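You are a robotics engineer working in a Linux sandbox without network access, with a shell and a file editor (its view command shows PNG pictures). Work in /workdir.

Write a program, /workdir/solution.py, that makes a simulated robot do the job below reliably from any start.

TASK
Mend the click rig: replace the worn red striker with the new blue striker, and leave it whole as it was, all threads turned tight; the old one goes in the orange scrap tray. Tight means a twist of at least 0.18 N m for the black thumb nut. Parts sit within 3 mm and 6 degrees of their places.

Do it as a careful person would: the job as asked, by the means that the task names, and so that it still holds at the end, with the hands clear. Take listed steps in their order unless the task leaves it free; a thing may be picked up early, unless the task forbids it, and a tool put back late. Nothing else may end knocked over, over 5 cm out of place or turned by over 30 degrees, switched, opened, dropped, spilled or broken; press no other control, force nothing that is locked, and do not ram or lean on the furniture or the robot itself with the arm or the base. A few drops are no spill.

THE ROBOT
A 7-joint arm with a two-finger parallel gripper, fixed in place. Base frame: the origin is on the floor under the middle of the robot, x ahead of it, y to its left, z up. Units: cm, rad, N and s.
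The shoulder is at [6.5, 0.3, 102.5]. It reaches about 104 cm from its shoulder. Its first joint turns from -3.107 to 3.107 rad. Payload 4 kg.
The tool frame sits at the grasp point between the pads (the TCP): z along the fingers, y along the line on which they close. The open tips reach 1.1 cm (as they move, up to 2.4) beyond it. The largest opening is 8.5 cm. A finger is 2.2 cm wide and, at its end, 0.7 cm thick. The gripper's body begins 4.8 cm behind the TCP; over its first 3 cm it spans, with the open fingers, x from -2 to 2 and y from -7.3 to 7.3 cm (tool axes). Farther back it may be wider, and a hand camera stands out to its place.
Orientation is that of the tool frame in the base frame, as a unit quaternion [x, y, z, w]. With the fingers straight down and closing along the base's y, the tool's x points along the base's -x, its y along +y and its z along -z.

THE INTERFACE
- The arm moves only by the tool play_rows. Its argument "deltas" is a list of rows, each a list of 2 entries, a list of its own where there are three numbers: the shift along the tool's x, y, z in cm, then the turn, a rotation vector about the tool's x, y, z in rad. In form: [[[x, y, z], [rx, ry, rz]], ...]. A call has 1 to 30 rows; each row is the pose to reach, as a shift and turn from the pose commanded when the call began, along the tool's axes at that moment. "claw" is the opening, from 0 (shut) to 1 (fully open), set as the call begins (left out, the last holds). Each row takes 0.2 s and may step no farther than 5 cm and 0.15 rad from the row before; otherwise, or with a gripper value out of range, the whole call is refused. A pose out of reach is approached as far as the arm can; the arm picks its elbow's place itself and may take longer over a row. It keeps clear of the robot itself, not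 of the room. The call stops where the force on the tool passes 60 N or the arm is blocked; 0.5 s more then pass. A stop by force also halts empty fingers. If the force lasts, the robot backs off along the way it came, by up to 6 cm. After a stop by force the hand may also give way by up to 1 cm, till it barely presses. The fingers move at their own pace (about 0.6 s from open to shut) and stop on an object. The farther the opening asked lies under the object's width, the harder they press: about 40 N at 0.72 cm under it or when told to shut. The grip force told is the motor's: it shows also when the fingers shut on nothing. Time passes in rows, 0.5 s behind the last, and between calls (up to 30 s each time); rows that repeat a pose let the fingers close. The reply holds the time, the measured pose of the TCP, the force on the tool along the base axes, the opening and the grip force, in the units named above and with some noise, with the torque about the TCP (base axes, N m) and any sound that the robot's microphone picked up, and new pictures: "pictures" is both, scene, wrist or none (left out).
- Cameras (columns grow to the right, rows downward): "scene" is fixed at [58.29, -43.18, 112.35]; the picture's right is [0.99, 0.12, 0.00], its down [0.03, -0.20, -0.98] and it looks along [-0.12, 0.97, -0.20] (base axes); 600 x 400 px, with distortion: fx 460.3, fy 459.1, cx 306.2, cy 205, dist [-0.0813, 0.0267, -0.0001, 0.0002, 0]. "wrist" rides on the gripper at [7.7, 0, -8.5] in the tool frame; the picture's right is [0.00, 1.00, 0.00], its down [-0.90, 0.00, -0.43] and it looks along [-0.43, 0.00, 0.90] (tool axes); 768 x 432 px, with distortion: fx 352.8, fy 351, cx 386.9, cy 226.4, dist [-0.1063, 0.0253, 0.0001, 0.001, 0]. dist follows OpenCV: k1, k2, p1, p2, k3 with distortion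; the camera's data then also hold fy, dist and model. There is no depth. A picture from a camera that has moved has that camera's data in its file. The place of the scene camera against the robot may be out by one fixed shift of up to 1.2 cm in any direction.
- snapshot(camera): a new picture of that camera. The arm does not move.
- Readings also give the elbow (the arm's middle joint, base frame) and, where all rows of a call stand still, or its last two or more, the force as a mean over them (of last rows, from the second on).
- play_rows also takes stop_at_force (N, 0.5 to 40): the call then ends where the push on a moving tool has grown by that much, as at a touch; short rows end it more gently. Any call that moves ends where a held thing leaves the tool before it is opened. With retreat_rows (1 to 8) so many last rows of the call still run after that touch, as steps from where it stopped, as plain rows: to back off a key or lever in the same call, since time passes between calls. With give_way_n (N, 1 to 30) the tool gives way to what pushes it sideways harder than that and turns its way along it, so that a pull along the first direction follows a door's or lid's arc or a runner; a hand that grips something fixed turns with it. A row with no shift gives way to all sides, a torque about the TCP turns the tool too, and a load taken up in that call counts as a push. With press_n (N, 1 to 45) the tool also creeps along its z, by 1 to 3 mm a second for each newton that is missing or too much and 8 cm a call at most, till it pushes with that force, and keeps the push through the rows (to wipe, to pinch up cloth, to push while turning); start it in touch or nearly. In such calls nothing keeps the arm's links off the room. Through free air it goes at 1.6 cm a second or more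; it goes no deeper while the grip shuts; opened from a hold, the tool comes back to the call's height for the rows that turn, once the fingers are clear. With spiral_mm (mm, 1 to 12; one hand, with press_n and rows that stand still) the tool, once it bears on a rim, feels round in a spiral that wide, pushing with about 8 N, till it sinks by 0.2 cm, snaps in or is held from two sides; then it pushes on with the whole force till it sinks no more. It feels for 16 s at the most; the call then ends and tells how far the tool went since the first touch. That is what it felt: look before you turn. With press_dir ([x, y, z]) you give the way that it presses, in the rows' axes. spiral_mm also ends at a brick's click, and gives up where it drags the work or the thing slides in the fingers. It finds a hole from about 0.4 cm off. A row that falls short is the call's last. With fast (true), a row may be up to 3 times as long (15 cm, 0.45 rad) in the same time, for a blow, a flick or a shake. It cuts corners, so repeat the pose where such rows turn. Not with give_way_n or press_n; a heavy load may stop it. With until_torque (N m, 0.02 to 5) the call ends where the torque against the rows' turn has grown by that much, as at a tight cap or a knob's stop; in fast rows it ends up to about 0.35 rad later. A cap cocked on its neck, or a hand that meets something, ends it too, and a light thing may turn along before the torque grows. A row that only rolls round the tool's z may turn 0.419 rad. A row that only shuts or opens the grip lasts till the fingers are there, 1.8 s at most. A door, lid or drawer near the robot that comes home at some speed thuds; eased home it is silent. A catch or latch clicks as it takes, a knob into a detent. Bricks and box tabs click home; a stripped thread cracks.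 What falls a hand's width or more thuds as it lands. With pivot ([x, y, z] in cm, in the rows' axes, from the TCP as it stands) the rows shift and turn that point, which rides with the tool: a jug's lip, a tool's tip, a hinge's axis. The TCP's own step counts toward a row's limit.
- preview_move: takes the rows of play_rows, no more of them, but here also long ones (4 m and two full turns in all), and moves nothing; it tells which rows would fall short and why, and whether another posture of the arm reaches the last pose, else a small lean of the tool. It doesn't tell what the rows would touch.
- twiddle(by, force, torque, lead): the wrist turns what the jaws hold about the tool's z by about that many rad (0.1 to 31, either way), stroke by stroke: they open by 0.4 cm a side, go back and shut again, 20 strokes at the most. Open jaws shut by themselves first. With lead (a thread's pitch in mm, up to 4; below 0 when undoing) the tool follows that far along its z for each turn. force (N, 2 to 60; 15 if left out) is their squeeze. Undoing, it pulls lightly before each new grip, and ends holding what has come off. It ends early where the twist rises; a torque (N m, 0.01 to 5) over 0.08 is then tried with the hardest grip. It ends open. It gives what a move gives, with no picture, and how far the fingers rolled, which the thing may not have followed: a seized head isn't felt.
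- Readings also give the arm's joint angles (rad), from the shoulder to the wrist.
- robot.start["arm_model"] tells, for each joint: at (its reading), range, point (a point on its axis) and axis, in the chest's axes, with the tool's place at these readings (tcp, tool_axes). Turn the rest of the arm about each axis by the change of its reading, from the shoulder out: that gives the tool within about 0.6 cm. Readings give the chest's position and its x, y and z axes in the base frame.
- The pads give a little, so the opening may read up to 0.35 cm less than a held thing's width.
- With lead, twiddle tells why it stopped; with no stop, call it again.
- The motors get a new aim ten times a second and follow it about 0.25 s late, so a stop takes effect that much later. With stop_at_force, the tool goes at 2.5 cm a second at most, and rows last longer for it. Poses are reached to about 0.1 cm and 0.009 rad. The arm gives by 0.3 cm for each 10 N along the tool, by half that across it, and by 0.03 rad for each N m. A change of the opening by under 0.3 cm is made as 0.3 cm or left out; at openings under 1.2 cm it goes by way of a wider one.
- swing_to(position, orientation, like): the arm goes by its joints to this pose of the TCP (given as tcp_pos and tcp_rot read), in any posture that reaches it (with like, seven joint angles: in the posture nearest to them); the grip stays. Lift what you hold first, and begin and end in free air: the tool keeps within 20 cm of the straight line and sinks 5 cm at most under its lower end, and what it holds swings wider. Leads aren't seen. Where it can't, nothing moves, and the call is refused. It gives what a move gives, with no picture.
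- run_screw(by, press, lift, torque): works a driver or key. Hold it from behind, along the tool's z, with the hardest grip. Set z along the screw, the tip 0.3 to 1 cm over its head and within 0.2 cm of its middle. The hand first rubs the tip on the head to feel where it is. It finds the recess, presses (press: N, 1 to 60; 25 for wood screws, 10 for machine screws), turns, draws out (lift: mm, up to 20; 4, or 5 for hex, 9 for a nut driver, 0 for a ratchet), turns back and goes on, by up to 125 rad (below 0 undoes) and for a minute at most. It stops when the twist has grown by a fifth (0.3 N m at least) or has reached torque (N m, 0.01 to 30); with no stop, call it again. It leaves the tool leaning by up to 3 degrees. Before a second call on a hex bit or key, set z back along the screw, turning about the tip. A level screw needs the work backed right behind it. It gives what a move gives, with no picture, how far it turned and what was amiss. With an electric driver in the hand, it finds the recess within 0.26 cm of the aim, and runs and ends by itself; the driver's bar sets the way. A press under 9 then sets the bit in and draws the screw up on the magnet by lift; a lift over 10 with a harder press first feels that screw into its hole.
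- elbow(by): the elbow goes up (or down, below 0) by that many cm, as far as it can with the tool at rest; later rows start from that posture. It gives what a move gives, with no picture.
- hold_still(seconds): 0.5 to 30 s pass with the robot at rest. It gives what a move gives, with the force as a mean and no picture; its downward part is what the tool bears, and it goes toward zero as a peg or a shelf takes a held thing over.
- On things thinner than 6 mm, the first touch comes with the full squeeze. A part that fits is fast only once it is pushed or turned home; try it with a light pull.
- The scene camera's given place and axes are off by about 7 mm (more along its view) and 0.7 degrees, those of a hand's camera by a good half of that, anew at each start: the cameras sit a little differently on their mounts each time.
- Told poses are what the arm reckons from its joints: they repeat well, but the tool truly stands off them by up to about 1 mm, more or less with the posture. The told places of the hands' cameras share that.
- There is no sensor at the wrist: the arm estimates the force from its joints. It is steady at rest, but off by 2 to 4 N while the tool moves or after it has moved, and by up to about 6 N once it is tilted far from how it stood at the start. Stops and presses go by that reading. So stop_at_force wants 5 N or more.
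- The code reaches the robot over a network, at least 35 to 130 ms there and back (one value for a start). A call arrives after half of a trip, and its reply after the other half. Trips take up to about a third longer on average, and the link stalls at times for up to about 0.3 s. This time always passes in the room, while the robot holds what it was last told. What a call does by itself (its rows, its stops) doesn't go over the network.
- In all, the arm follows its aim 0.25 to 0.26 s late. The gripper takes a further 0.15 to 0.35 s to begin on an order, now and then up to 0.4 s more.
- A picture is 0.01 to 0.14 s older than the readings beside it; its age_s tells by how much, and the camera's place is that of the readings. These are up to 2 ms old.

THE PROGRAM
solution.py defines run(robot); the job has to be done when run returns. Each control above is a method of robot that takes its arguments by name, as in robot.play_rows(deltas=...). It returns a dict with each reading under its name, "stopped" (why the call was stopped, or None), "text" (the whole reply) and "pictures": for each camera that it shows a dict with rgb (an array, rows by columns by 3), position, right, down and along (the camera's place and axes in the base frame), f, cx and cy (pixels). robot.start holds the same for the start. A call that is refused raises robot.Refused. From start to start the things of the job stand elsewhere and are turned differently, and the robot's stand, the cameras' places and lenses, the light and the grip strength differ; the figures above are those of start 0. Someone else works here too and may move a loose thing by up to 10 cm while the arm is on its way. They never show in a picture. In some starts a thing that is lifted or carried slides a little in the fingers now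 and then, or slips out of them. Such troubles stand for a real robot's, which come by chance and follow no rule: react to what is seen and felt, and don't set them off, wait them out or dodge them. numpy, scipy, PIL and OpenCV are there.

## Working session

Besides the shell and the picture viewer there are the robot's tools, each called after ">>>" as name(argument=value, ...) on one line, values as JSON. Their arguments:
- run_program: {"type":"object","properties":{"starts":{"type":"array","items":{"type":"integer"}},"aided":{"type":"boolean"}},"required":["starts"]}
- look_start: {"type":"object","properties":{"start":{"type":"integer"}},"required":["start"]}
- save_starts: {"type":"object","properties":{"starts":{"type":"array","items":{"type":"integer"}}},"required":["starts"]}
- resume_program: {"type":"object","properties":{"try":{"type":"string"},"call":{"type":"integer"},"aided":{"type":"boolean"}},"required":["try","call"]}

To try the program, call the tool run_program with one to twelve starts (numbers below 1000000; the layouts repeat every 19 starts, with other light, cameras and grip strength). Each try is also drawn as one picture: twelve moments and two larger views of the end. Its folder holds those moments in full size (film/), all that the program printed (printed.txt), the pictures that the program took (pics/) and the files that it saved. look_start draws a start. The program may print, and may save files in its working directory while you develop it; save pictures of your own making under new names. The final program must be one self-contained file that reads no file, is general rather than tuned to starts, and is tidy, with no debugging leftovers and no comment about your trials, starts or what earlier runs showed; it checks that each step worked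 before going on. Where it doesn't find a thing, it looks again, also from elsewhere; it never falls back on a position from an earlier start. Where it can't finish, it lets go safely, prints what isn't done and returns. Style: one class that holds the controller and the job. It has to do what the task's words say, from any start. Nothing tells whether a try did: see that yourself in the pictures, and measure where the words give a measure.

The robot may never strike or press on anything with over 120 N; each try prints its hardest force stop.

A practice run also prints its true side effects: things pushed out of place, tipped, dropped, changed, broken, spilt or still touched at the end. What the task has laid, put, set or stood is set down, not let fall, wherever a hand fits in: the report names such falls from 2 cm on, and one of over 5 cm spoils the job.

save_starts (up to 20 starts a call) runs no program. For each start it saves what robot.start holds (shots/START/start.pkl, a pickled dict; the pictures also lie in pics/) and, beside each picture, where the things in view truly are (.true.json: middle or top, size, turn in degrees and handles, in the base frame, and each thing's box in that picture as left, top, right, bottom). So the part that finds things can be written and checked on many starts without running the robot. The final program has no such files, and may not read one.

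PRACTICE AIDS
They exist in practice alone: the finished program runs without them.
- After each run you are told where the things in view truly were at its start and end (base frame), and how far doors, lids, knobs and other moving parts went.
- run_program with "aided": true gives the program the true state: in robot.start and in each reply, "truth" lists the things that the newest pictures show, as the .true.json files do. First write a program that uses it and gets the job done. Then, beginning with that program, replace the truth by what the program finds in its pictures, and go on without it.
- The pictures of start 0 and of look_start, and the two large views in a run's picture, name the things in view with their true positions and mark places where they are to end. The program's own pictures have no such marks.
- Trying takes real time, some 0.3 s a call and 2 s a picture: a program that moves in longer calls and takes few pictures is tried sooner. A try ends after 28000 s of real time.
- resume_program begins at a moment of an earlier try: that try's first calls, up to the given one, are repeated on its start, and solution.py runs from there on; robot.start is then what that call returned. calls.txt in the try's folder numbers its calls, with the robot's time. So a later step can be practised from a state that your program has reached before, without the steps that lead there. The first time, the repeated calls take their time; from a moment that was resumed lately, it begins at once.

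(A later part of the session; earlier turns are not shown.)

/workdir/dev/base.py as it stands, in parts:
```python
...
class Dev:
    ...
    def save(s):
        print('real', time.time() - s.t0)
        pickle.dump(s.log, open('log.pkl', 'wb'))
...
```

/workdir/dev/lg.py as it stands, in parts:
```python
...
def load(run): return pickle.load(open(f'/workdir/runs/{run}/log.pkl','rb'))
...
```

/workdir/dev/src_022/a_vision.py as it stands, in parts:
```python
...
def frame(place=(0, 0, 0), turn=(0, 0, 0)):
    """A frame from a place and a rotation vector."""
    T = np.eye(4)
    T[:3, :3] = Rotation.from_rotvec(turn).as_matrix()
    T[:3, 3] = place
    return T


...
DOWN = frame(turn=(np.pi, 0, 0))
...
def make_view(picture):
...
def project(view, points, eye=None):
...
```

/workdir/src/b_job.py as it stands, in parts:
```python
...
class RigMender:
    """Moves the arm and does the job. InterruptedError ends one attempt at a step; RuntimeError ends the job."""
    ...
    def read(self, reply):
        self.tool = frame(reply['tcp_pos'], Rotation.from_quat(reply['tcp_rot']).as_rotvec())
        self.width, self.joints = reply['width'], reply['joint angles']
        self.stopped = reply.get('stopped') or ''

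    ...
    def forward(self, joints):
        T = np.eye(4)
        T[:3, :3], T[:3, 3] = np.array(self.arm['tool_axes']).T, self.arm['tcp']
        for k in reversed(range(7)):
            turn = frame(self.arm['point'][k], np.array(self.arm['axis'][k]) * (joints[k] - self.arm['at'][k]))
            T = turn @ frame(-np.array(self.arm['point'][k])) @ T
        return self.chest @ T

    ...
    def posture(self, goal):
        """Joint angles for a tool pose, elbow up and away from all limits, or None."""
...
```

```bash
cd /workdir && python3 - <<'E'
import pickle, numpy as np, glob, os
from PIL import Image
s=pickle.load(open('shots/607/start.pkl','rb'))
print(s.keys())
for c in ('scene','wrist'):
    print({k:v for k,v in s['pictures'][c].items() if k!='rgb'})
a=Image.fromarray(s['pictures']['scene']['rgb']); b=Image.fromarray(s['pictures']['wrist']['rgb'])
im=Image.new('RGB',(1368,432)); im.paste(a,(0,0)); im.paste(b,(600,0)); im.save('dev/v607.png')
for d in sorted(glob.glob('shots/*'), key=lambda d:int(d.split('/')[1])):
    t=pickle.load(open(d+'/start.pkl','rb')); n=int(d.split('/')[1])
    print(n, n%19, t['tcp_pos'], t['joint angles'], t['elbow'], np.round(t['pictures']['scene']['position'],0))
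E
```

```text
dict_keys(['stopped', 'text', 'time', 'tcp_pos', 'tcp_rot', 'force', 'torque', 'width', 'finger_force', 'joint angles', 'elbow', 'chest position', 'chest axes', 'pictures', 'arm_model'])
{'position': array([ 95.18,  27.5 , 113.25]), 'right': array([0.4126, 0.9109, 0.    ]), 'down': array([ 0.2025, -0.0917, -0.975 ]), 'along': array([-0.8881,  0.4023, -0.2223]), 'f': 460.1, 'cx': 306.2, 'cy': 205.0, 'fy': 459.0, 'dist': array([-0.0813,  0.0267, -0.0001,  0.0002,  0.    ]), 'model': 'radial', 'age_s': 0.077}
{'position': array([  8.22,  34.  , 128.12]), 'right': array([ 7.e-04,  1.e+00, -7.e-04]), 'down': array([ 9.022e-01, -4.000e-04,  4.314e-01]), 'along': array([ 4.314e-01, -9.000e-04, -9.022e-01]), 'f': 352.8, 'cx': 386.9, 'cy': 226.4, 'fy': 351.0, 'dist': array([-1.063e-01,  2.530e-02,  1.000e-04,  1.000e-03,  0.000e+00]), 'model': 'radial', 'age_s': 0.031}
0 0 [42.43, 2.23, 110.47] [2.129, -0.564, 1.417, 1.566, 0.56, 1.655, 2.454] [18.51, -17.99, 138.41] [ 58. -43. 112.]
1 1 [42.38, -5.26, 118.8] [0.518, 0.157, 0.836, 1.276, -0.12, 1.756, -2.852] [12.5, 2.9, 144.0] [  1. -76. 116.]
2 2 [10.78, 36.03, 118.43] [1.492, 0.124, 0.068, 1.281, -0.009, 1.735, 1.716] [7.0, 5.21, 144.21] [-35.  25. 117.]
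3 3 [37.64, -1.43, 119.52] [1.871, -0.463, 1.22, 1.389, 0.457, 1.887, 2.606] [12.3, -17.12, 140.4] [ 12. -74. 122.]
4 4 [37.5, 19.49, 116.42] [0.372, 0.147, -0.22, 1.325, 0.031, 1.674, 2.557] [11.79, 1.7, 144.1] [ 70. -12. 132.]
5 5 [-16.16, 38.92, 107.22] [1.487, 0.497, -1.002, 1.349, 0.414, 1.513, 0.686] [8.49, 19.5, 139.69] [ 92.  28. 114.]
6 6 [17.57, 41.85, 110.34] [1.304, 0.29, 0.007, 1.33, -0.002, 1.524, 1.845] [9.7, 11.4, 142.8] [-26.  32. 121.]
7 7 [33.31, 17.36, 120.18] [0.545, 0.038, -0.017, 1.321, 0.0, 1.782, 2.578] [7.69, 0.4, 144.5] [ 32. -37. 122.]
8 8 [8.52, 36.61, 118.9] [1.532, 0.136, 0.044, 1.253, -0.007, 1.752, 1.653] [6.8, 5.7, 144.2] [ 58. -45. 134.]
9 9 [37.45, 24.01, 110.35] [0.342, 0.222, -0.396, 1.44, 0.084, 1.497, 2.407] [14.7, 2.5, 143.6] [ 50. -43. 126.]
10 10 [3.49, 37.46, 118.16] [1.648, 0.155, 0.017, 1.253, -0.003, 1.733, 1.511] [6.0, 6.51, 144.09] [-43.  35. 115.]
11 11 [44.91, -9.79, 110.62] [0.192, 0.222, 0.574, 1.442, -0.119, 1.513, -2.763] [15.52, 1.21, 143.51] [ 63. -51. 115.]
12 12 [13.87, 34.93, 117.13] [1.374, 0.106, 0.033, 1.344, -0.003, 1.688, 1.803] [7.4, 4.29, 144.31] [-58.  52. 144.]
13 13 [27.84, 25.27, 118.64] [0.901, 0.054, 0.049, 1.353, -0.002, 1.733, 2.292] [7.89, 1.5, 144.49] [-28.  39. 117.]
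14 14 [39.01, -24.37, 114.58] [-0.354, 0.232, 0.389, 1.285, -0.087, 1.641, -2.414] [15.1, -4.01, 143.41] [  0.  45. 119.]
15 15 [36.67, 8.64, 115.77] [2.082, -0.396, 1.283, 1.518, 0.384, 1.726, 2.382] [14.5, -13.21, 141.5] [ 60. -42. 113.]
16 16 [44.34, -12.15, 111.66] [0.133, 0.222, 0.581, 1.408, -0.122, 1.546, -2.702] [15.6, 0.6, 143.4] [-40. -77. 113.]
17 17 [37.63, 0.91, 114.91] [1.932, -0.525, 1.192, 1.55, 0.496, 1.775, 2.459] [14.2, -18.89, 139.21] [ 47. -55. 125.]
18 18 [4.79, 37.31, 112.81] [1.588, 0.141, -0.012, 1.442, 0.002, 1.559, 1.539] [6.4, 5.88, 144.1] [ 90.  16. 111.]
100 5 [-12.64, 35.47, 114.56] [1.267, 0.466, -1.333, 1.278, 0.459, 1.726, 0.644] [12.51, 17.21, 140.31] [ 85.  11. 122.]
101 6 [23.15, 29.6, 117.33] [1.073, 0.072, 0.035, 1.379, -0.003, 1.693, 2.105] [7.91, 2.41, 144.39] [ 92. -71. 121.]
102 7 [25.76, 34.66, 109.55] [1.019, 0.208, -0.038, 1.463, 0.007, 1.471, 2.086] [11.02, 7.09, 143.61] [ 36. -40. 117.]
103 8 [37.11, -6.6, 117.35] [-0.056, 0.007, 0.166, 1.443, -0.007, 1.688, -2.929] [6.38, -0.59, 144.61] [ 41. -49. 130.]
104 9 [45.07, -8.24, 113.57] [0.024, 0.202, 0.307, 1.347, -0.061, 1.6, -2.868] [14.7, -0.41, 143.7] [ 69. -49. 114.]
105 10 [38.68, 24.85, 111.16] [0.497, 0.239, -0.199, 1.377, 0.047, 1.529, 2.449] [14.89, 4.22, 143.4] [-27.  28. 115.]
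106 11 [37.39, 4.45, 117.32] [2.005, -0.443, 1.241, 1.468, 0.433, 1.805, 2.447] [14.3, -15.5, 140.68] [ 44. -47. 119.]
107 12 [43.01, 30.69, 110.73] [0.668, 0.407, -0.035, 1.147, 0.014, 1.587, 2.44] [19.41, 9.9, 141.11] [-25.  24. 121.]
108 13 [45.82, -3.89, 110.87] [-0.939, 0.613, -1.552, 1.395, 0.616, 1.703, 2.62] [19.11, -19.82, 137.3] [-60.  29. 140.]
109 14 [43.07, -5.82, 110.34] [1.99, -0.684, 1.333, 1.541, 0.674, 1.742, 2.555] [17.62, -23.39, 135.49] [ 13. -79. 118.]
110 15 [14.64, 34.66, 118.09] [1.365, 0.108, 0.049, 1.311, -0.005, 1.723, 1.826] [7.51, 4.4, 144.31] [ 38. -44. 125.]
111 16 [25.24, -27.88, 113.03] [-0.967, 0.058, 0.003, 1.531, 0.0, 1.553, -2.171] [6.89, -2.3, 144.51] [-45. -61. 112.]
112 17 [50.18, 20.88, 110.54] [0.124, 0.485, -0.574, 1.107, 0.257, 1.618, 2.508] [25.2, 1.79, 139.9] [ 53. -51. 110.]
113 18 [8.28, 36.69, 110.4] [1.504, 0.129, 0.0, 1.532, 0.0, 1.48, 1.635] [6.89, 5.41, 144.2] [ 81.   7. 119.]
114 0 [37.09, 6.64, 119.15] [2.096, -0.431, 1.25, 1.401, 0.428, 1.857, 2.393] [15.42, -14.31, 140.91] [ 56. -44. 116.]
115 1 [23.33, -29.54, 112.67] [-1.018, 0.066, 0.03, 1.532, -0.002, 1.543, -2.096] [6.99, -2.7, 144.51] [-15. -65. 114.]
116 2 [40.47, 21.8, 110.36] [0.248, 0.253, -0.417, 1.403, 0.101, 1.506, 2.48] [16.11, 1.99, 143.29] [-23.  23. 130.]
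117 3 [45.5, 6.73, 109.35] [-0.565, 0.375, -1.072, 1.443, 0.33, 1.515, 2.648] [18.1, -8.7, 141.8] [  5. -69. 112.]
118 4 [11.01, 35.96, 116.22] [1.44, 0.119, 0.014, 1.36, -0.002, 1.663, 1.716] [7.21, 4.9, 144.32] [ 92. -32. 117.]
119 5 [-3.82, 37.44, 112.72] [1.412, 0.211, -0.531, 1.391, 0.106, 1.567, 1.208] [7.99, 8.29, 143.71] [-34.  10. 128.]
120 6 [11.02, 35.96, 119.39] [1.501, 0.129, 0.089, 1.246, -0.012, 1.768, 1.726] [6.89, 5.4, 144.23] [-32.  46. 125.]
121 7 [34.88, 14.15, 119.03] [0.421, 0.028, -0.03, 1.368, -0.002, 1.744, 2.69] [7.3, 0.01, 144.51] [ 47. -39. 124.]
122 8 [12.62, 35.42, 111.96] [1.374, 0.112, -0.009, 1.504, 0.0, 1.527, 1.758] [7.4, 4.5, 144.28] [ 30. -38. 132.]
123 9 [25.24, 27.92, 117.37] [1.019, 0.061, 0.061, 1.386, -0.003, 1.693, 2.183] [7.81, 2.01, 144.51] [-22.  48. 130.]
124 10 [34.2, 15.8, 113.91] [0.412, 0.023, -0.096, 1.538, 0.002, 1.58, 2.632] [7.01, -0.08, 144.51] [-29.  28. 114.]
125 11 [13.22, 35.23, 116.04] [1.398, 0.108, 0.04, 1.375, -0.005, 1.656, 1.782] [7.3, 4.41, 144.31] [ 44. -48. 119.]
126 12 [28.64, 24.37, 120.06] [0.86, 0.059, 0.045, 1.302, -0.003, 1.78, 2.327] [8.08, 1.6, 144.49] [-27.  46. 115.]
127 13 [34.95, 13.74, 116.9] [0.342, 0.023, -0.099, 1.443, 0.003, 1.677, 2.7] [6.99, -0.2, 144.52] [ 58. -46. 117.]
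128 14 [43.34, -15.38, 109.34] [0.061, 0.232, 0.595, 1.473, -0.129, 1.475, -2.606] [16.1, 0.0, 143.29] [  5. -72. 123.]
129 15 [15.68, 34.23, 112.26] [1.29, 0.098, 0.0, 1.51, 0.0, 1.534, 1.852] [7.7, 3.79, 144.41] [ 25. -40. 115.]
130 16 [16.2, -34.03, 111.23] [-1.267, 0.098, 0.019, 1.543, -0.002, 1.501, -1.855] [6.7, -4.08, 144.4] [-45. -51. 118.]
131 17 [35.81, 11.57, 114.26] [0.257, 0.016, -0.115, 1.534, 0.003, 1.59, 2.77] [6.71, -0.39, 144.6] [ 61. -54. 118.]
132 18 [21.91, 30.61, 112.43] [1.056, 0.073, -0.035, 1.532, 0.003, 1.534, 2.047] [8.0, 2.4, 144.4] [ 87.  11. 120.]
133 0 [44.51, 31.23, 110.11] [0.634, 0.447, -0.08, 1.105, 0.033, 1.588, 2.436] [20.91, 10.3, 140.4] [ 40. -41. 114.]
134 1 [51.58, 17.14, 109.68] [-0.026, 0.508, -0.703, 1.136, 0.319, 1.602, 2.539] [26.1, -1.2, 139.5] [  8. -81. 115.]
135 2 [36.56, 27.86, 115.84] [0.717, 0.244, -0.026, 1.216, 0.007, 1.681, 2.4] [14.0, 6.3, 143.29] [-29.  29. 113.]
136 3 [33.93, 16.12, 117.79] [0.253, 0.037, -0.279, 1.401, 0.009, 1.707, 2.613] [7.5, -0.21, 144.5] [ 16. -87. 116.]
137 4 [29.03, 23.98, 118.26] [0.822, 0.051, 0.024, 1.37, -0.003, 1.721, 2.339] [7.8, 1.2, 144.5] [ 77.  -4. 128.]
138 5 [13.88, 34.96, 119.14] [1.438, 0.113, 0.11, 1.271, -0.012, 1.756, 1.812] [7.2, 4.72, 144.31] [ 83.  10. 116.]
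139 6 [23.01, 29.79, 114.44] [1.019, 0.07, -0.031, 1.473, 0.002, 1.599, 2.089] [8.0, 2.19, 144.49] [ 56. -43. 120.]
607 18 [15.9, 34.04, 119.63] [1.401, 0.106, 0.14, 1.264, -0.016, 1.772, 1.874] [7.28, 4.42, 144.31] [ 95.  28. 113.]
```

View /workdir/dev/v607.png

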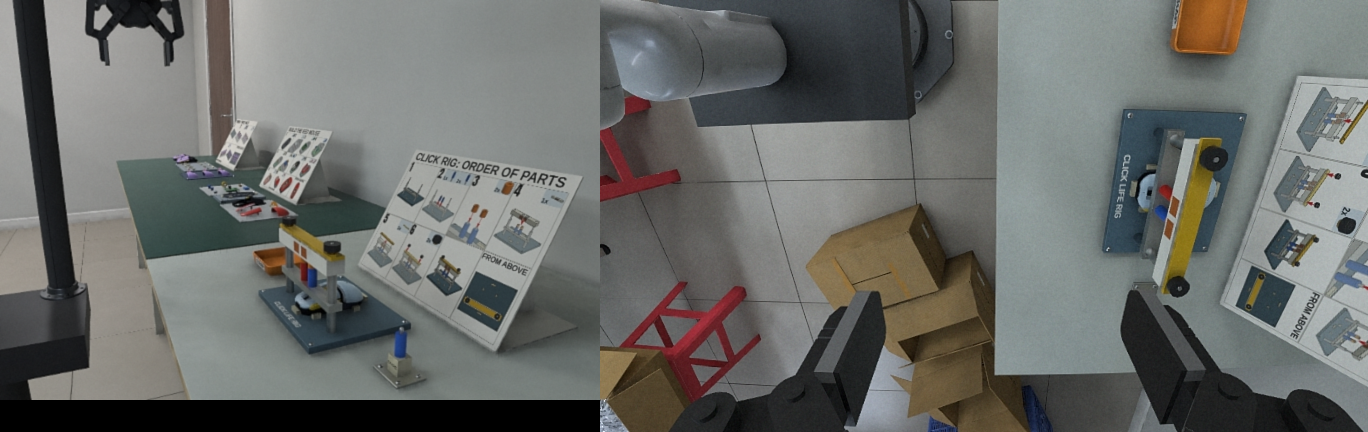

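```bash
cd /workdir && python3 - <<'E'
import pickle, numpy as np, glob, os
from PIL import Image, ImageDraw
ns=[607,18,113,132,5,100,138,101,118,0,8,12]
im=Image.new('RGB',(1600,800))
for k,n in enumerate(ns):
    t=pickle.load(open(f'shots/{n}/start.pkl','rb'))
    a=Image.fromarray(t['pictures']['scene']['rgb']).resize((400,266)); ImageDraw.Draw(a).text((3,3),str(n),fill=(255,255,0))
    im.paste(a,(k%4*400,k//4*266))
im.save('dev/v607b.png')
E
```

```text
(no output)
```

View /workdir/dev/v607b.png

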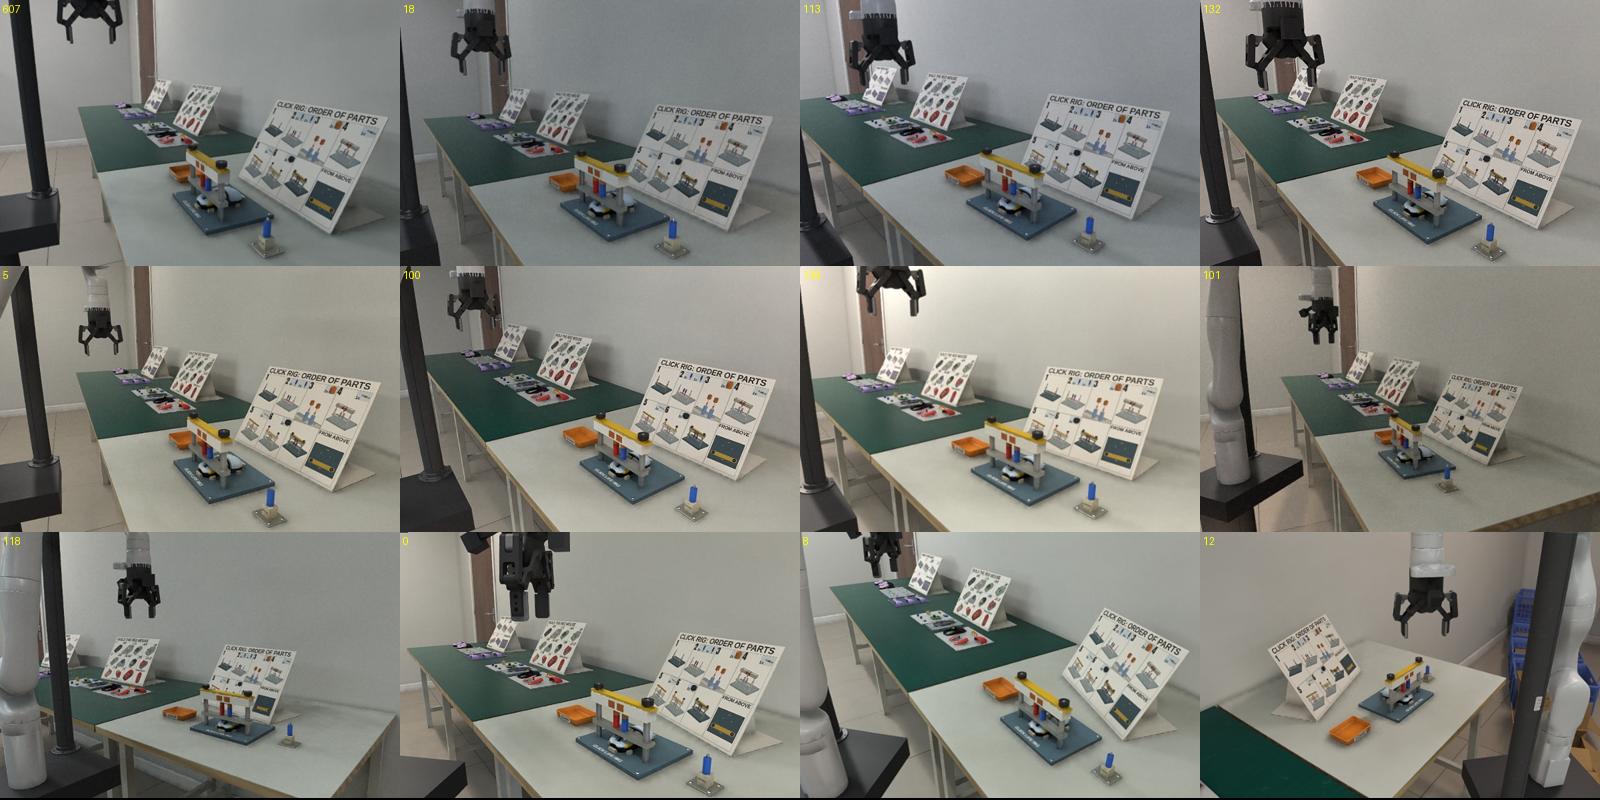

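```bash
cd /workdir && python3 - <<'E'
import pickle, numpy as np, glob, os, collections
tot=0; kinds=collections.Counter()
for f in sorted(glob.glob('runs/*/log.pkl')):
    try: log,_=pickle.load(open(f,'rb'))
    except Exception as e: print(f,'ERR',e); continue
    for k,(name,kw,r) in enumerate(log):
        t=r.get('text',''); tot+=1
        for l in t.split('\n'):
            if 'leant' in l or 'body' in l or 'blocked' in l or 'brush' in l or 'struck' in l:
                print(f.split('/')[1],k,name,l[:140],r.get('joint angles'),r.get('tcp_pos'))
print(tot)
E
grep -l "leant" runs/*/printed.txt runs/*/trace.txt 2>/dev/null
cat runs/026_start607/calls.txt; ls runs/026_start607/pics; ls runs | tail -40
```

```text
runs/002_start1/log.pkl ERR too many values to unpack (expected 2)
runs/003_start1/log.pkl ERR too many values to unpack (expected 2)
runs/004_start1/log.pkl ERR too many values to unpack (expected 2)
runs/005_start1/log.pkl ERR too many values to unpack (expected 2)
runs/006_start1/log.pkl ERR too many values to unpack (expected 2)
runs/006_start17/log.pkl ERR too many values to unpack (expected 2)
runs/006_start4/log.pkl ERR too many values to unpack (expected 2)
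runs/007_start1/log.pkl ERR too many values to unpack (expected 2)
runs/007_start14/log.pkl ERR too many values to unpack (expected 2)
runs/007_start4/log.pkl ERR too many values to unpack (expected 2)
runs/008_start11/log.pkl ERR too many values to unpack (expected 2)
runs/008_start2/log.pkl ERR too many values to unpack (expected 2)
runs/008_start8/log.pkl ERR too many values to unpack (expected 2)
20403
runs/026_start607/printed.txt
1 3.0 s swing_to
2 3.1 s snapshot
3 5.1 s swing_to
002_scene.json
002_scene.png
018_start108
018_start109
018_start110
018_start111
019_start102
020_start418
020_start419
020_start420
020_start421
020_start422
020_start423
020_start424
020_start425
020_start426
020_start427
020_start430
020_start433
021_start0
022_start513
022_start516
022_start517
022_start523
022_start525
022_start527
022_start529
022_start531
023_start600
023_start601
023_start602
023_start603
023_start604
023_start605
023_start606
023_start607
023_start608
023_start609
023_start610
023_start611
025_start607
026_start607
```

```bash
cd /workdir && cat > dev/pmast.py <<'E'

def run(robot):
    import pickle
    m = RigMender.__new__(RigMender)
    start = robot.start
    m.robot = robot
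    m.arm = pickle.loads(ARM)
    m.chest = frame(start['chest position'])
    cam = np.eye(4); cam[:3, :3] = np.array([[0, 1, 0], [-0.9, 0, -0.43], [-0.43, 0, 0.9]]).T; cam[:3, 3] = (7.7, 0, -8.5)
    out = []
    for q in QS:
        T = m.forward(q)
        try:
            r = robot.swing_to(position=T[:3, 3].tolist(), like=list(q), orientation=Rotation.from_matrix(T[:3, :3]).as_quat().tolist())
        except robot.Refused as e:
            print('refused', e); continue
        print(r['joint angles'], r['stopped'], [l for l in r['text'].split('\n') if 'leant' in l])
        if r['stopped']: break
        robot.hold_still(seconds=0.5)
        robot.snapshot(camera='wrist')
E
cat src/a_vision.py src/b_job.py > /tmp/S.py
python3 - <<'E'
import sys, pickle; sys.path.insert(0,'/tmp')
from S import *
s=pickle.load(open('shots/607/start.pkl','rb'))
m=RigMender(SimpleNamespace(start=s))
cam = np.eye(4); cam[:3, :3] = np.array([[0, 1, 0], [-0.9, 0, -0.43], [-0.43, 0, 0.9]]).T; cam[:3, 3] = (7.7, 0, -8.5)
lo,hi=np.array(m.arm['range']).T
QS=[]
for eye,b in (((52,18,140),0.0),((42,-22,142),-0.9)):
    best=None
    for seed in range(30):
        rng=np.random.default_rng(seed)
        def mis(q):
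            C=m.forward(q)@cam; d=np.array([-3,17,135])-C[:3,3]; d/=np.linalg.norm(d)
            return np.r_[(C[:3,3]-eye)*0.02, (C[:3,2]-d)*3, 0.3*q[2], 0.3*(q[0]-b)]
        r=least_squares(mis,np.clip(np.array([b,0.5,0,1,0,1,0])+rng.normal(0,.7,7),lo+.2,hi-.2),bounds=(lo+.15,hi-.15))
        if best is None or r.cost<best.cost: best=r
    C=m.forward(best.x)@cam
    print(best.cost,best.x.round(2),C[:3,3].round(),C[:3,2].round(2),m.forward(best.x)[:3,3].round())
    QS.append(best.x.round(3).tolist())
open('/tmp/qs.py','w').write(f'\nARM={pickle.dumps({k:np.array(v).tolist() for k,v in m.arm.items()})!r}\nQS={QS!r}\n')
E
cat src/a_vision.py src/b_job.py /tmp/qs.py dev/pmast.py > solution.py; head -3 runs/023_start603/calls.txt
```

```text
0.1358903871563377 [-0.4   1.25 -1.48  1.39 -0.8   1.89  0.75] [ 44.  19. 131.] [-0.99 -0.02  0.09] [ 33.  17. 130.]
0.1613975737338748 [-1.24  1.34 -1.66  1.54 -0.77  1.89  0.88] [ 39. -15. 133.] [-0.78  0.62  0.06] [ 29.  -9. 130.]
1 11.7 s swing_to
2 12.8 s hold_still
3 12.9 s snapshot
```

>>> resume_program(try="023_start603", call=2)

```text
start 603: the program ran to its end; ended at 13 s after 2 calls; force stops 0; side effects: none; picture: runs/027_start603/film.png
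truly, at the start (base frame, cm): new blue striker middle [58.0, -33.5, 79.0], turned -90.0 degrees; blue striker middle [54.0, -13.1, 82.4], turned -90.0 degrees; orange buffer middle [54.0, -9.9, 85.5], turned -90.0 degrees; orange buffer middle [54.0, -13.1, 85.5], turned -90.0 degrees; white coil block middle [54.0, -11.5, 87.7], turned -90.0 degrees; yellow clamp bar middle [54.0, -11.5, 89.3], turned -90.0 degrees; black thumb nut middle [54.0, -2.7, 90.4], turned -90.0 degrees; black thumb nut middle [54.0, -20.3, 90.4], turned -90.0 degrees; worn red striker middle [54.0, -9.9, 82.4], turned -90.0 degrees; orange scrap tray top [53.4, 6.4, 75.4], turned -16.0 degrees; orange scrap tray middle [53.4, 6.4, 76.2], turned -16.0 degrees
truly, at the end (base frame, cm): new blue striker middle [58.0, -33.5, 79.0], turned -90.0 degrees; blue striker middle [54.0, -13.1, 82.4], turned -90.0 degrees; orange buffer middle [54.0, -9.9, 85.5], turned -90.0 degrees; orange buffer middle [54.0, -13.1, 85.5], turned -90.0 degrees; white coil block middle [54.0, -11.5, 87.7], turned -90.0 degrees; yellow clamp bar middle [54.0, -11.5, 89.3], turned -90.0 degrees; black thumb nut middle [54.0, -2.7, 90.4], turned -90.0 degrees; black thumb nut middle [54.0, -20.3, 90.4], turned -90.0 degrees; worn red striker middle [54.0, -9.9, 82.4], turned -90.0 degrees; orange scrap tray top [53.4, 6.4, 75.4], turned -16.0 degrees; left mouse button middle [55.7, -13.3, 78.9], turned to -0.0 degrees (shut 0.0, open 1.0); right mouse button middle [55.7, -9.7, 78.9], turned to -0.0 degrees (shut 0.0, open 1.0); frosted light guide middle [59.4, -11.5, 79.0], turned -90.0 degrees; finished mouse middle [58.4, -11.5, 78.1], turned -90.0 degrees; white palm cover middle [62.2, -11.5, 78.6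], turned -90.0 degrees; orange scrap tray middle [53.4, 6.4, 76.2], turned -16.0 degrees
truly, parts that move: left mouse button turns from 0 (shut) to 1 (open) degrees: -0 at the start, -0 to -0 on the way, -0 at the end; right mouse button turns from 0 (shut) to 1 (open) degrees: -0 at the start, -0 to -0 on the way, -0 at the end
refused it found no way there; nothing moved
refused it found no way there; nothing moved
```

```bash
cd /workdir && cat > dev/pmast.py <<'E'

def run(robot):
    import pickle
    m = RigMender.__new__(RigMender)
    start = robot.start
    m.robot = robot
    m.arm = pickle.loads(ARM)
    m.chest = frame(start['chest position'])
    now = np.array(start['joint angles'])
    for goal in QS:
        for q in np.linspace(now, goal, 5)[1:]:
            T = m.forward(q)
            try:
                r = robot.swing_to(position=T[:3, 3].tolist(), like=list(q), orientation=Rotation.from_matrix(T[:3, :3]).as_quat().tolist())
            except robot.Refused as e:
                print('refused', q.round(2), e); continue
            now = np.array(r['joint angles'])
            print(r['joint angles'], r['stopped'], [l for l in r['text'].split('\n') if 'leant' in l])
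            if r['stopped']: return
        robot.hold_still(seconds=0.5)
        robot.snapshot(camera='wrist')
E
python3 - <<'E'
import sys, pickle; sys.path.insert(0,'/tmp')
from S import *
s=pickle.load(open('shots/607/start.pkl','rb'))
m=RigMender(SimpleNamespace(start=s))
cam = np.eye(4); cam[:3, :3] = np.array([[0, 1, 0], [-0.9, 0, -0.43], [-0.43, 0, 0.9]]).T; cam[:3, 3] = (7.7, 0, -8.5)
lo,hi=np.array(m.arm['range']).T
QS=[]
for b in (-0.6,0.35):
    best=None
    for seed in range(20):
        rng=np.random.default_rng(seed)
        def mis(q):
            C=m.forward(q)@cam; d=np.array([-3,17,138])-C[:3,3]; d/=np.linalg.norm(d)
            return np.r_[(C[2,3]-135)*0.05, (C[:3,2]-d)*3, 3*q[2], 3*(q[0]-b), 0.05*(np.hypot(*C[:2,3])-52)]
        r=least_squares(mis,np.clip(np.array([b,0.7,0,0.5,-1.5,1.8,0])+rng.normal(0,.5,7),lo+.2,hi-.2),bounds=(lo+.15,hi-.15))
        if (best is None or r.cost<best.cost) and r.x[5]>0 and r.x[4]<0: best=r
    C=m.forward(best.x)@cam
    print(best.cost,best.x.round(2),C[:3,3].round(),C[:3,2].round(2),m.forward(best.x)[:3,3].round())
    QS.append(best.x.round(3).tolist())
open('/tmp/qs.py','w').write(f'\nARM={pickle.dumps({k:np.array(v).tolist() for k,v in m.arm.items()})!r}\nQS={QS!r}\n')
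E
cat src/a_vision.py src/b_job.py /tmp/qs.py dev/pmast.py > solution.py
```

```text
0.019302852220098754 [-0.6  -1.74 -0.    0.8  -0.2   1.89  0.12] [-35.  35. 133.] [ 0.86 -0.48  0.17] [-25.  29. 132.]
0.02840664096140063 [ 0.35 -1.71 -0.    0.8  -0.36  1.89  0.15] [-47.  -9. 133.] [0.85 0.51 0.13] [-37.  -4. 132.]
```

```bash
cd /workdir && python3 - <<'E'
import sys, pickle; sys.path.insert(0,'/tmp')
from S import *
s=pickle.load(open('shots/607/start.pkl','rb'))
m=RigMender(SimpleNamespace(start=s))
cam = np.eye(4); cam[:3, :3] = np.array([[0, 1, 0], [-0.9, 0, -0.43], [-0.43, 0, 0.9]]).T; cam[:3, 3] = (7.7, 0, -8.5)
lo,hi=np.array(m.arm['range']).T
lo[1]=0.1; hi[1]=1.25
QS=[]
for b in (-0.6,0.0):
    best=None
    for seed in range(30):
        rng=np.random.default_rng(seed)
        def mis(q):
            C=m.forward(q)@cam; d=np.array([-3,17,138])-C[:3,3]; d/=np.linalg.norm(d)
            return np.r_[(C[2,3]-135)*0.03, (C[:3,2]-d)*3, 3*q[2], 3*(q[0]-b), 0.02*(np.hypot(*C[:2,3])-52)]
        r=least_squares(mis,np.clip(np.array([b,0.7,0,0.5,-1.5,1.8,0])+rng.normal(0,.7,7),lo+.2,hi-.2),bounds=(lo+.15,hi-.15))
        if (best is None or r.cost<best.cost) and r.x[5]>0: best=r
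    C=m.forward(best.x)@cam; d=np.array([-3,17,138])-C[:3,3]; d/=np.linalg.norm(d)
    print(best.cost,best.x.round(2),C[:3,3].round(),C[:3,2].round(2),m.forward(best.x)[:3,3].round(), 'target in cam', (d@C[:3,:3]).round(2))
    QS.append(best.x.round(3).tolist())
open('/tmp/qs.py','w').write(f'\nARM={pickle.dumps({k:np.array(v).tolist() for k,v in m.arm.items()})!r}\nQS={QS!r}\n')
E
cat src/a_vision.py src/b_job.py /tmp/qs.py dev/pmast.py > solution.py
```

```text
0.6760404046185488 [-0.61  1.1  -0.07  2.38 -0.4   1.89  1.18] [ 24.   6. 103.] [-0.64  0.29  0.71] [ 16.   7. 111.] target in cam [-0.09  0.05  0.99]
0.7845388830063014 [-0.04  1.1  -0.09  2.38 -0.54  1.89  0.83] [ 18.  17. 101.] [-0.59  0.05  0.81] [ 12.  15. 111.] target in cam [-0.09  0.09  0.99]
```

```bash
cd /workdir && python3 - <<'E'
import re
t=open('/tmp/qs.py').read()
t=re.sub(r'QS=.*','QS=[[-0.75,1.0,-1.3,1.3,-0.8,1.85,0.75],[-1.3,1.1,-1.5,1.3,-0.77,1.85,0.88]]',t)
open('/tmp/qs.py','w').write(t)
import sys, pickle; sys.path.insert(0,'/tmp')
from S import *
s=pickle.load(open('shots/607/start.pkl','rb'))
m=RigMender(SimpleNamespace(start=s))
cam = np.eye(4); cam[:3, :3] = np.array([[0, 1, 0], [-0.9, 0, -0.43], [-0.43, 0, 0.9]]).T; cam[:3, 3] = (7.7, 0, -8.5)
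now=m.posture(frame((42,-13.5,111.5),(0,0,-np.pi/2))@DOWN); print(now.round(2))
for g in [[-0.75,1.0,-1.3,1.3,-0.8,1.85,0.75],[-1.3,1.1,-1.5,1.3,-0.77,1.85,0.88]]:
    for q in np.linspace(now,g,5)[1:]:
        C=m.forward(q)@cam; d=np.array([-3,17,138])-C[:3,3]; d/=np.linalg.norm(d)
        print(C[:3,3].round(),m.forward(q)[:3,3].round(), 'target in cam', (d@C[:3,:3]).round(2))
    now=g
E
cat src/a_vision.py src/b_job.py /tmp/qs.py dev/pmast.py > solution.py
```

```text
[-0.36  0.17  0.    1.45 -0.    1.52 -1.21]
[ 51.  -8. 112.] [ 45.  -0. 107.] target in cam [0.37 0.87 0.32]
[ 53.   6. 111.] [ 44.  11. 109.] target in cam [-0.1   0.81  0.57]
[ 52.  14. 120.] [ 41.  16. 118.] target in cam [-0.42  0.49  0.76]
[ 50.   9. 133.] [ 39.  12. 130.] target in cam [-0.38  0.14  0.91]
[ 50.   3. 134.] [ 40.   7. 131.] target in cam [-0.39  0.13  0.91]
[ 49.  -4. 135.] [ 40.   2. 131.] target in cam [-0.4   0.12  0.91]
[ 47. -10. 136.] [ 39.  -3. 132.] target in cam [-0.41  0.11  0.9 ]
[ 44. -16. 137.] [ 37.  -7. 133.] target in cam [-0.42  0.1   0.9 ]
```

>>> resume_program(try="023_start603", call=2)

```text
start 603: the program ran to its end; ended at 48 s after 12 calls; force stops 0; side effects: none; picture: runs/028_start603/film.png
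truly, at the start (base frame, cm): new blue striker middle [58.0, -33.5, 79.0], turned -90.0 degrees; blue striker middle [54.0, -13.1, 82.4], turned -90.0 degrees; orange buffer middle [54.0, -9.9, 85.5], turned -90.0 degrees; orange buffer middle [54.0, -13.1, 85.5], turned -90.0 degrees; white coil block middle [54.0, -11.5, 87.7], turned -90.0 degrees; yellow clamp bar middle [54.0, -11.5, 89.3], turned -90.0 degrees; black thumb nut middle [54.0, -2.7, 90.4], turned -90.0 degrees; black thumb nut middle [54.0, -20.3, 90.4], turned -90.0 degrees; worn red striker middle [54.0, -9.9, 82.4], turned -90.0 degrees; orange scrap tray top [53.4, 6.4, 75.4], turned -16.0 degrees; orange scrap tray middle [53.4, 6.4, 76.2], turned -16.0 degrees
truly, at the end (base frame, cm): new blue striker middle [58.0, -33.5, 79.0], turned -90.0 degrees; blue striker middle [54.0, -13.1, 82.4], turned -90.0 degrees; orange buffer middle [54.0, -9.9, 85.5], turned -90.0 degrees; orange buffer middle [54.0, -13.1, 85.5], turned -90.0 degrees; white coil block middle [54.0, -11.5, 87.7], turned -90.0 degrees; yellow clamp bar middle [54.0, -11.5, 89.3], turned -90.0 degrees; black thumb nut middle [54.0, -2.7, 90.4], turned -90.0 degrees; black thumb nut middle [54.0, -20.3, 90.4], turned -90.0 degrees; worn red striker middle [54.0, -9.9, 82.4], turned -90.0 degrees; orange scrap tray top [53.4, 6.4, 75.4], turned -16.0 degrees
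truly, parts that move: left mouse button turns from 0 (shut) to 1 (open) degrees: -0 at the start, -0 to -0 on the way, -0 at the end; right mouse button turns from 0 (shut) to 1 (open) degrees: -0 at the start, -0 to -0 on the way, -0 at the end
[-0.405, 0.38, -0.278, 1.382, -0.213, 1.628, -0.721] None []
[-0.538, 0.592, -0.649, 1.353, -0.398, 1.7, -0.239] None []
[-0.639, 0.792, -0.963, 1.326, -0.604, 1.78, 0.26] None []
[-0.723, 0.927, -1.159, 1.3, 2.253, -1.927, -2.321] None []
[-0.862, 0.962, -1.225, 1.297, 1.487, -0.997, -1.527] None []
[-1.011, 1.009, -1.319, 1.304, 0.77, -0.045, -0.756] None []
[-1.159, 1.042, -1.398, 1.311, -0.042, 0.895, 0.098] None []
[-1.302, 1.093, -1.492, 1.297, -0.775, 1.855, 0.887] None []
```

```bash
cd /workdir && ls runs/028_start603/pics; python3 - <<'E'
from PIL import Image
import glob
fs=sorted(glob.glob('runs/028_start603/pics/*wrist.png'))[-2:]
im=Image.new('RGB',(1536,432))
for k,f in enumerate(fs): im.paste(Image.open(f),(768*k,0)); print(open(f.replace('.png','.json')).read()[:400].replace('\n','').replace('  ',''))
im.save('dev/vmast.png')
E
```

```text
011_wrist.json
011_wrist.png
019_wrist.json
019_wrist.png
{"position": [49.59, 8.94, 133.32], "right": [0.4083, 0.548, -0.73], "down": [-0.3045, -0.672, -0.675], "along": [-0.8605, 0.4979, -0.1075], "f": 352.8, "cx": 386.9, "cy": 226.4, "fy": 351.0, "dist": [-0.1063, 0.0253, 0.0001, 0.001, 0], "model": "radial", "age_s": 0.101}
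{"position": [44.04, -15.77, 137.04], "right": [0.7765, 0.3855, -0.4985], "down": [-0.3816, -0.3418, -0.8588], "along": [-0.5014, 0.857, -0.1182], "f": 352.8, "cx": 386.9, "cy": 226.4, "fy": 351.0, "dist": [-0.1063, 0.0253, 0.0001, 0.001, 0], "model": "radial", "age_s": 0.109}
```

View /workdir/dev/vmast.png

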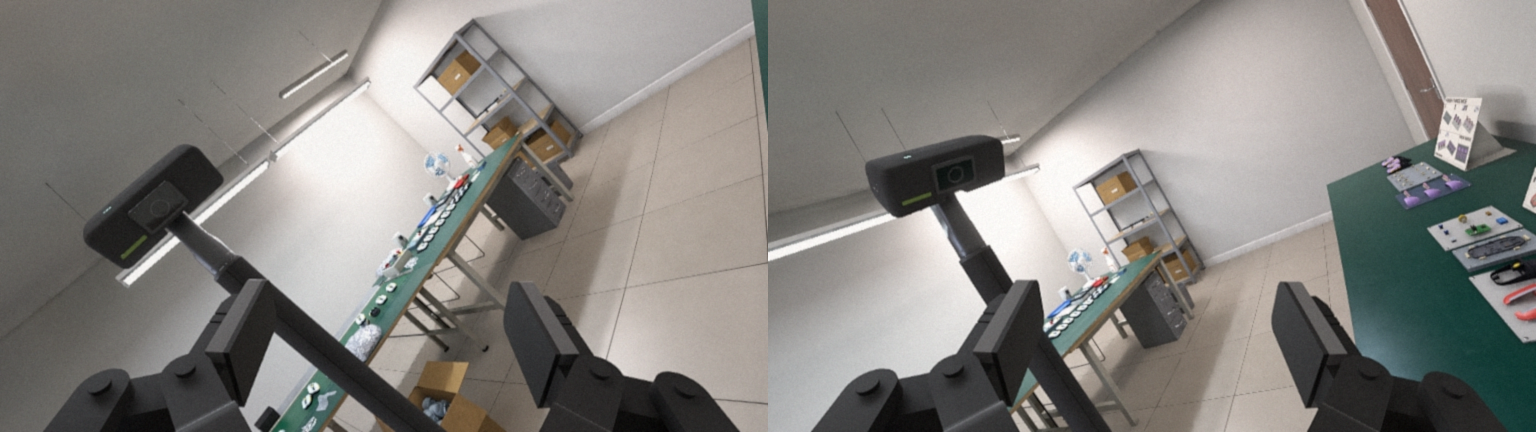

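```bash
cd /workdir && python3 - <<'E'
import sys, pickle, json, glob; sys.path.insert(0,'/tmp')
from S import *
from PIL import Image
vs=[]
for f in sorted(glob.glob('runs/028_start603/pics/*wrist.png')):
    d=json.load(open(f.replace('.png','.json'))); d['rgb']=np.array(Image.open(f).convert('RGB')); vs.append(make_view(d))
def tri(*px):
    r=least_squares(lambda p:np.concatenate([project(v,p)-q for v,q in zip(vs,px)]),(0,15,140)); return r.x.round(1), np.abs(r.fun).max().round(1)
print('lens',tri((157,208),(187,175)))
print('led',tri((108,209),(140,157)))
print('strip',tri((133,246),(148,197)))
print('collar',tri((232,272),(209,257)))
print('right top',tri((188,146),(228,137)))
print('right low',tri((221,178),(235,176)))
print('left top',tri((85,232),(110,163)))
print('left low',tri((118,266),(128,217)))
s=pickle.load(open('shots/607/start.pkl','rb'))
print({k:np.round(v,2).tolist() for k,v in s['arm_model'].items()})
E
```

```text
lens (array([  2.6,  15.6, 151.2]), np.float64(0.5))
led (array([  1.3,  11.8, 155.5]), np.float64(0.2))
strip (array([-1.000e-01,  1.060e+01,  1.505e+02]), np.float64(0.6))
collar (array([ -5.5,  17.2, 140.2]), np.float64(1.4))
right top (array([  5. ,  23.5, 154.3]), np.float64(0.5))
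right low (array([  0.9,  24.7, 149.6]), np.float64(0.6))
left top (array([  0.6,   8.2, 155.5]), np.float64(2.4))
left low (array([ -1. ,   7.7, 149.6]), np.float64(3.3))Traceback (most recent call last):
  File "<stdin>", line 18, in <module>
    return _wrapfunc(a, 'round', decimals=decimals, out=out)
    return _wrapit(obj, method, *args, **kwds)
    result = getattr(arr, method)(*args, **kwds)
numpy._core._exceptions._UFuncOutputCastingError: Cannot cast ufunc 'multiply' output from dtype('float64') to dtype('bool') with casting rule 'same_kind'
```

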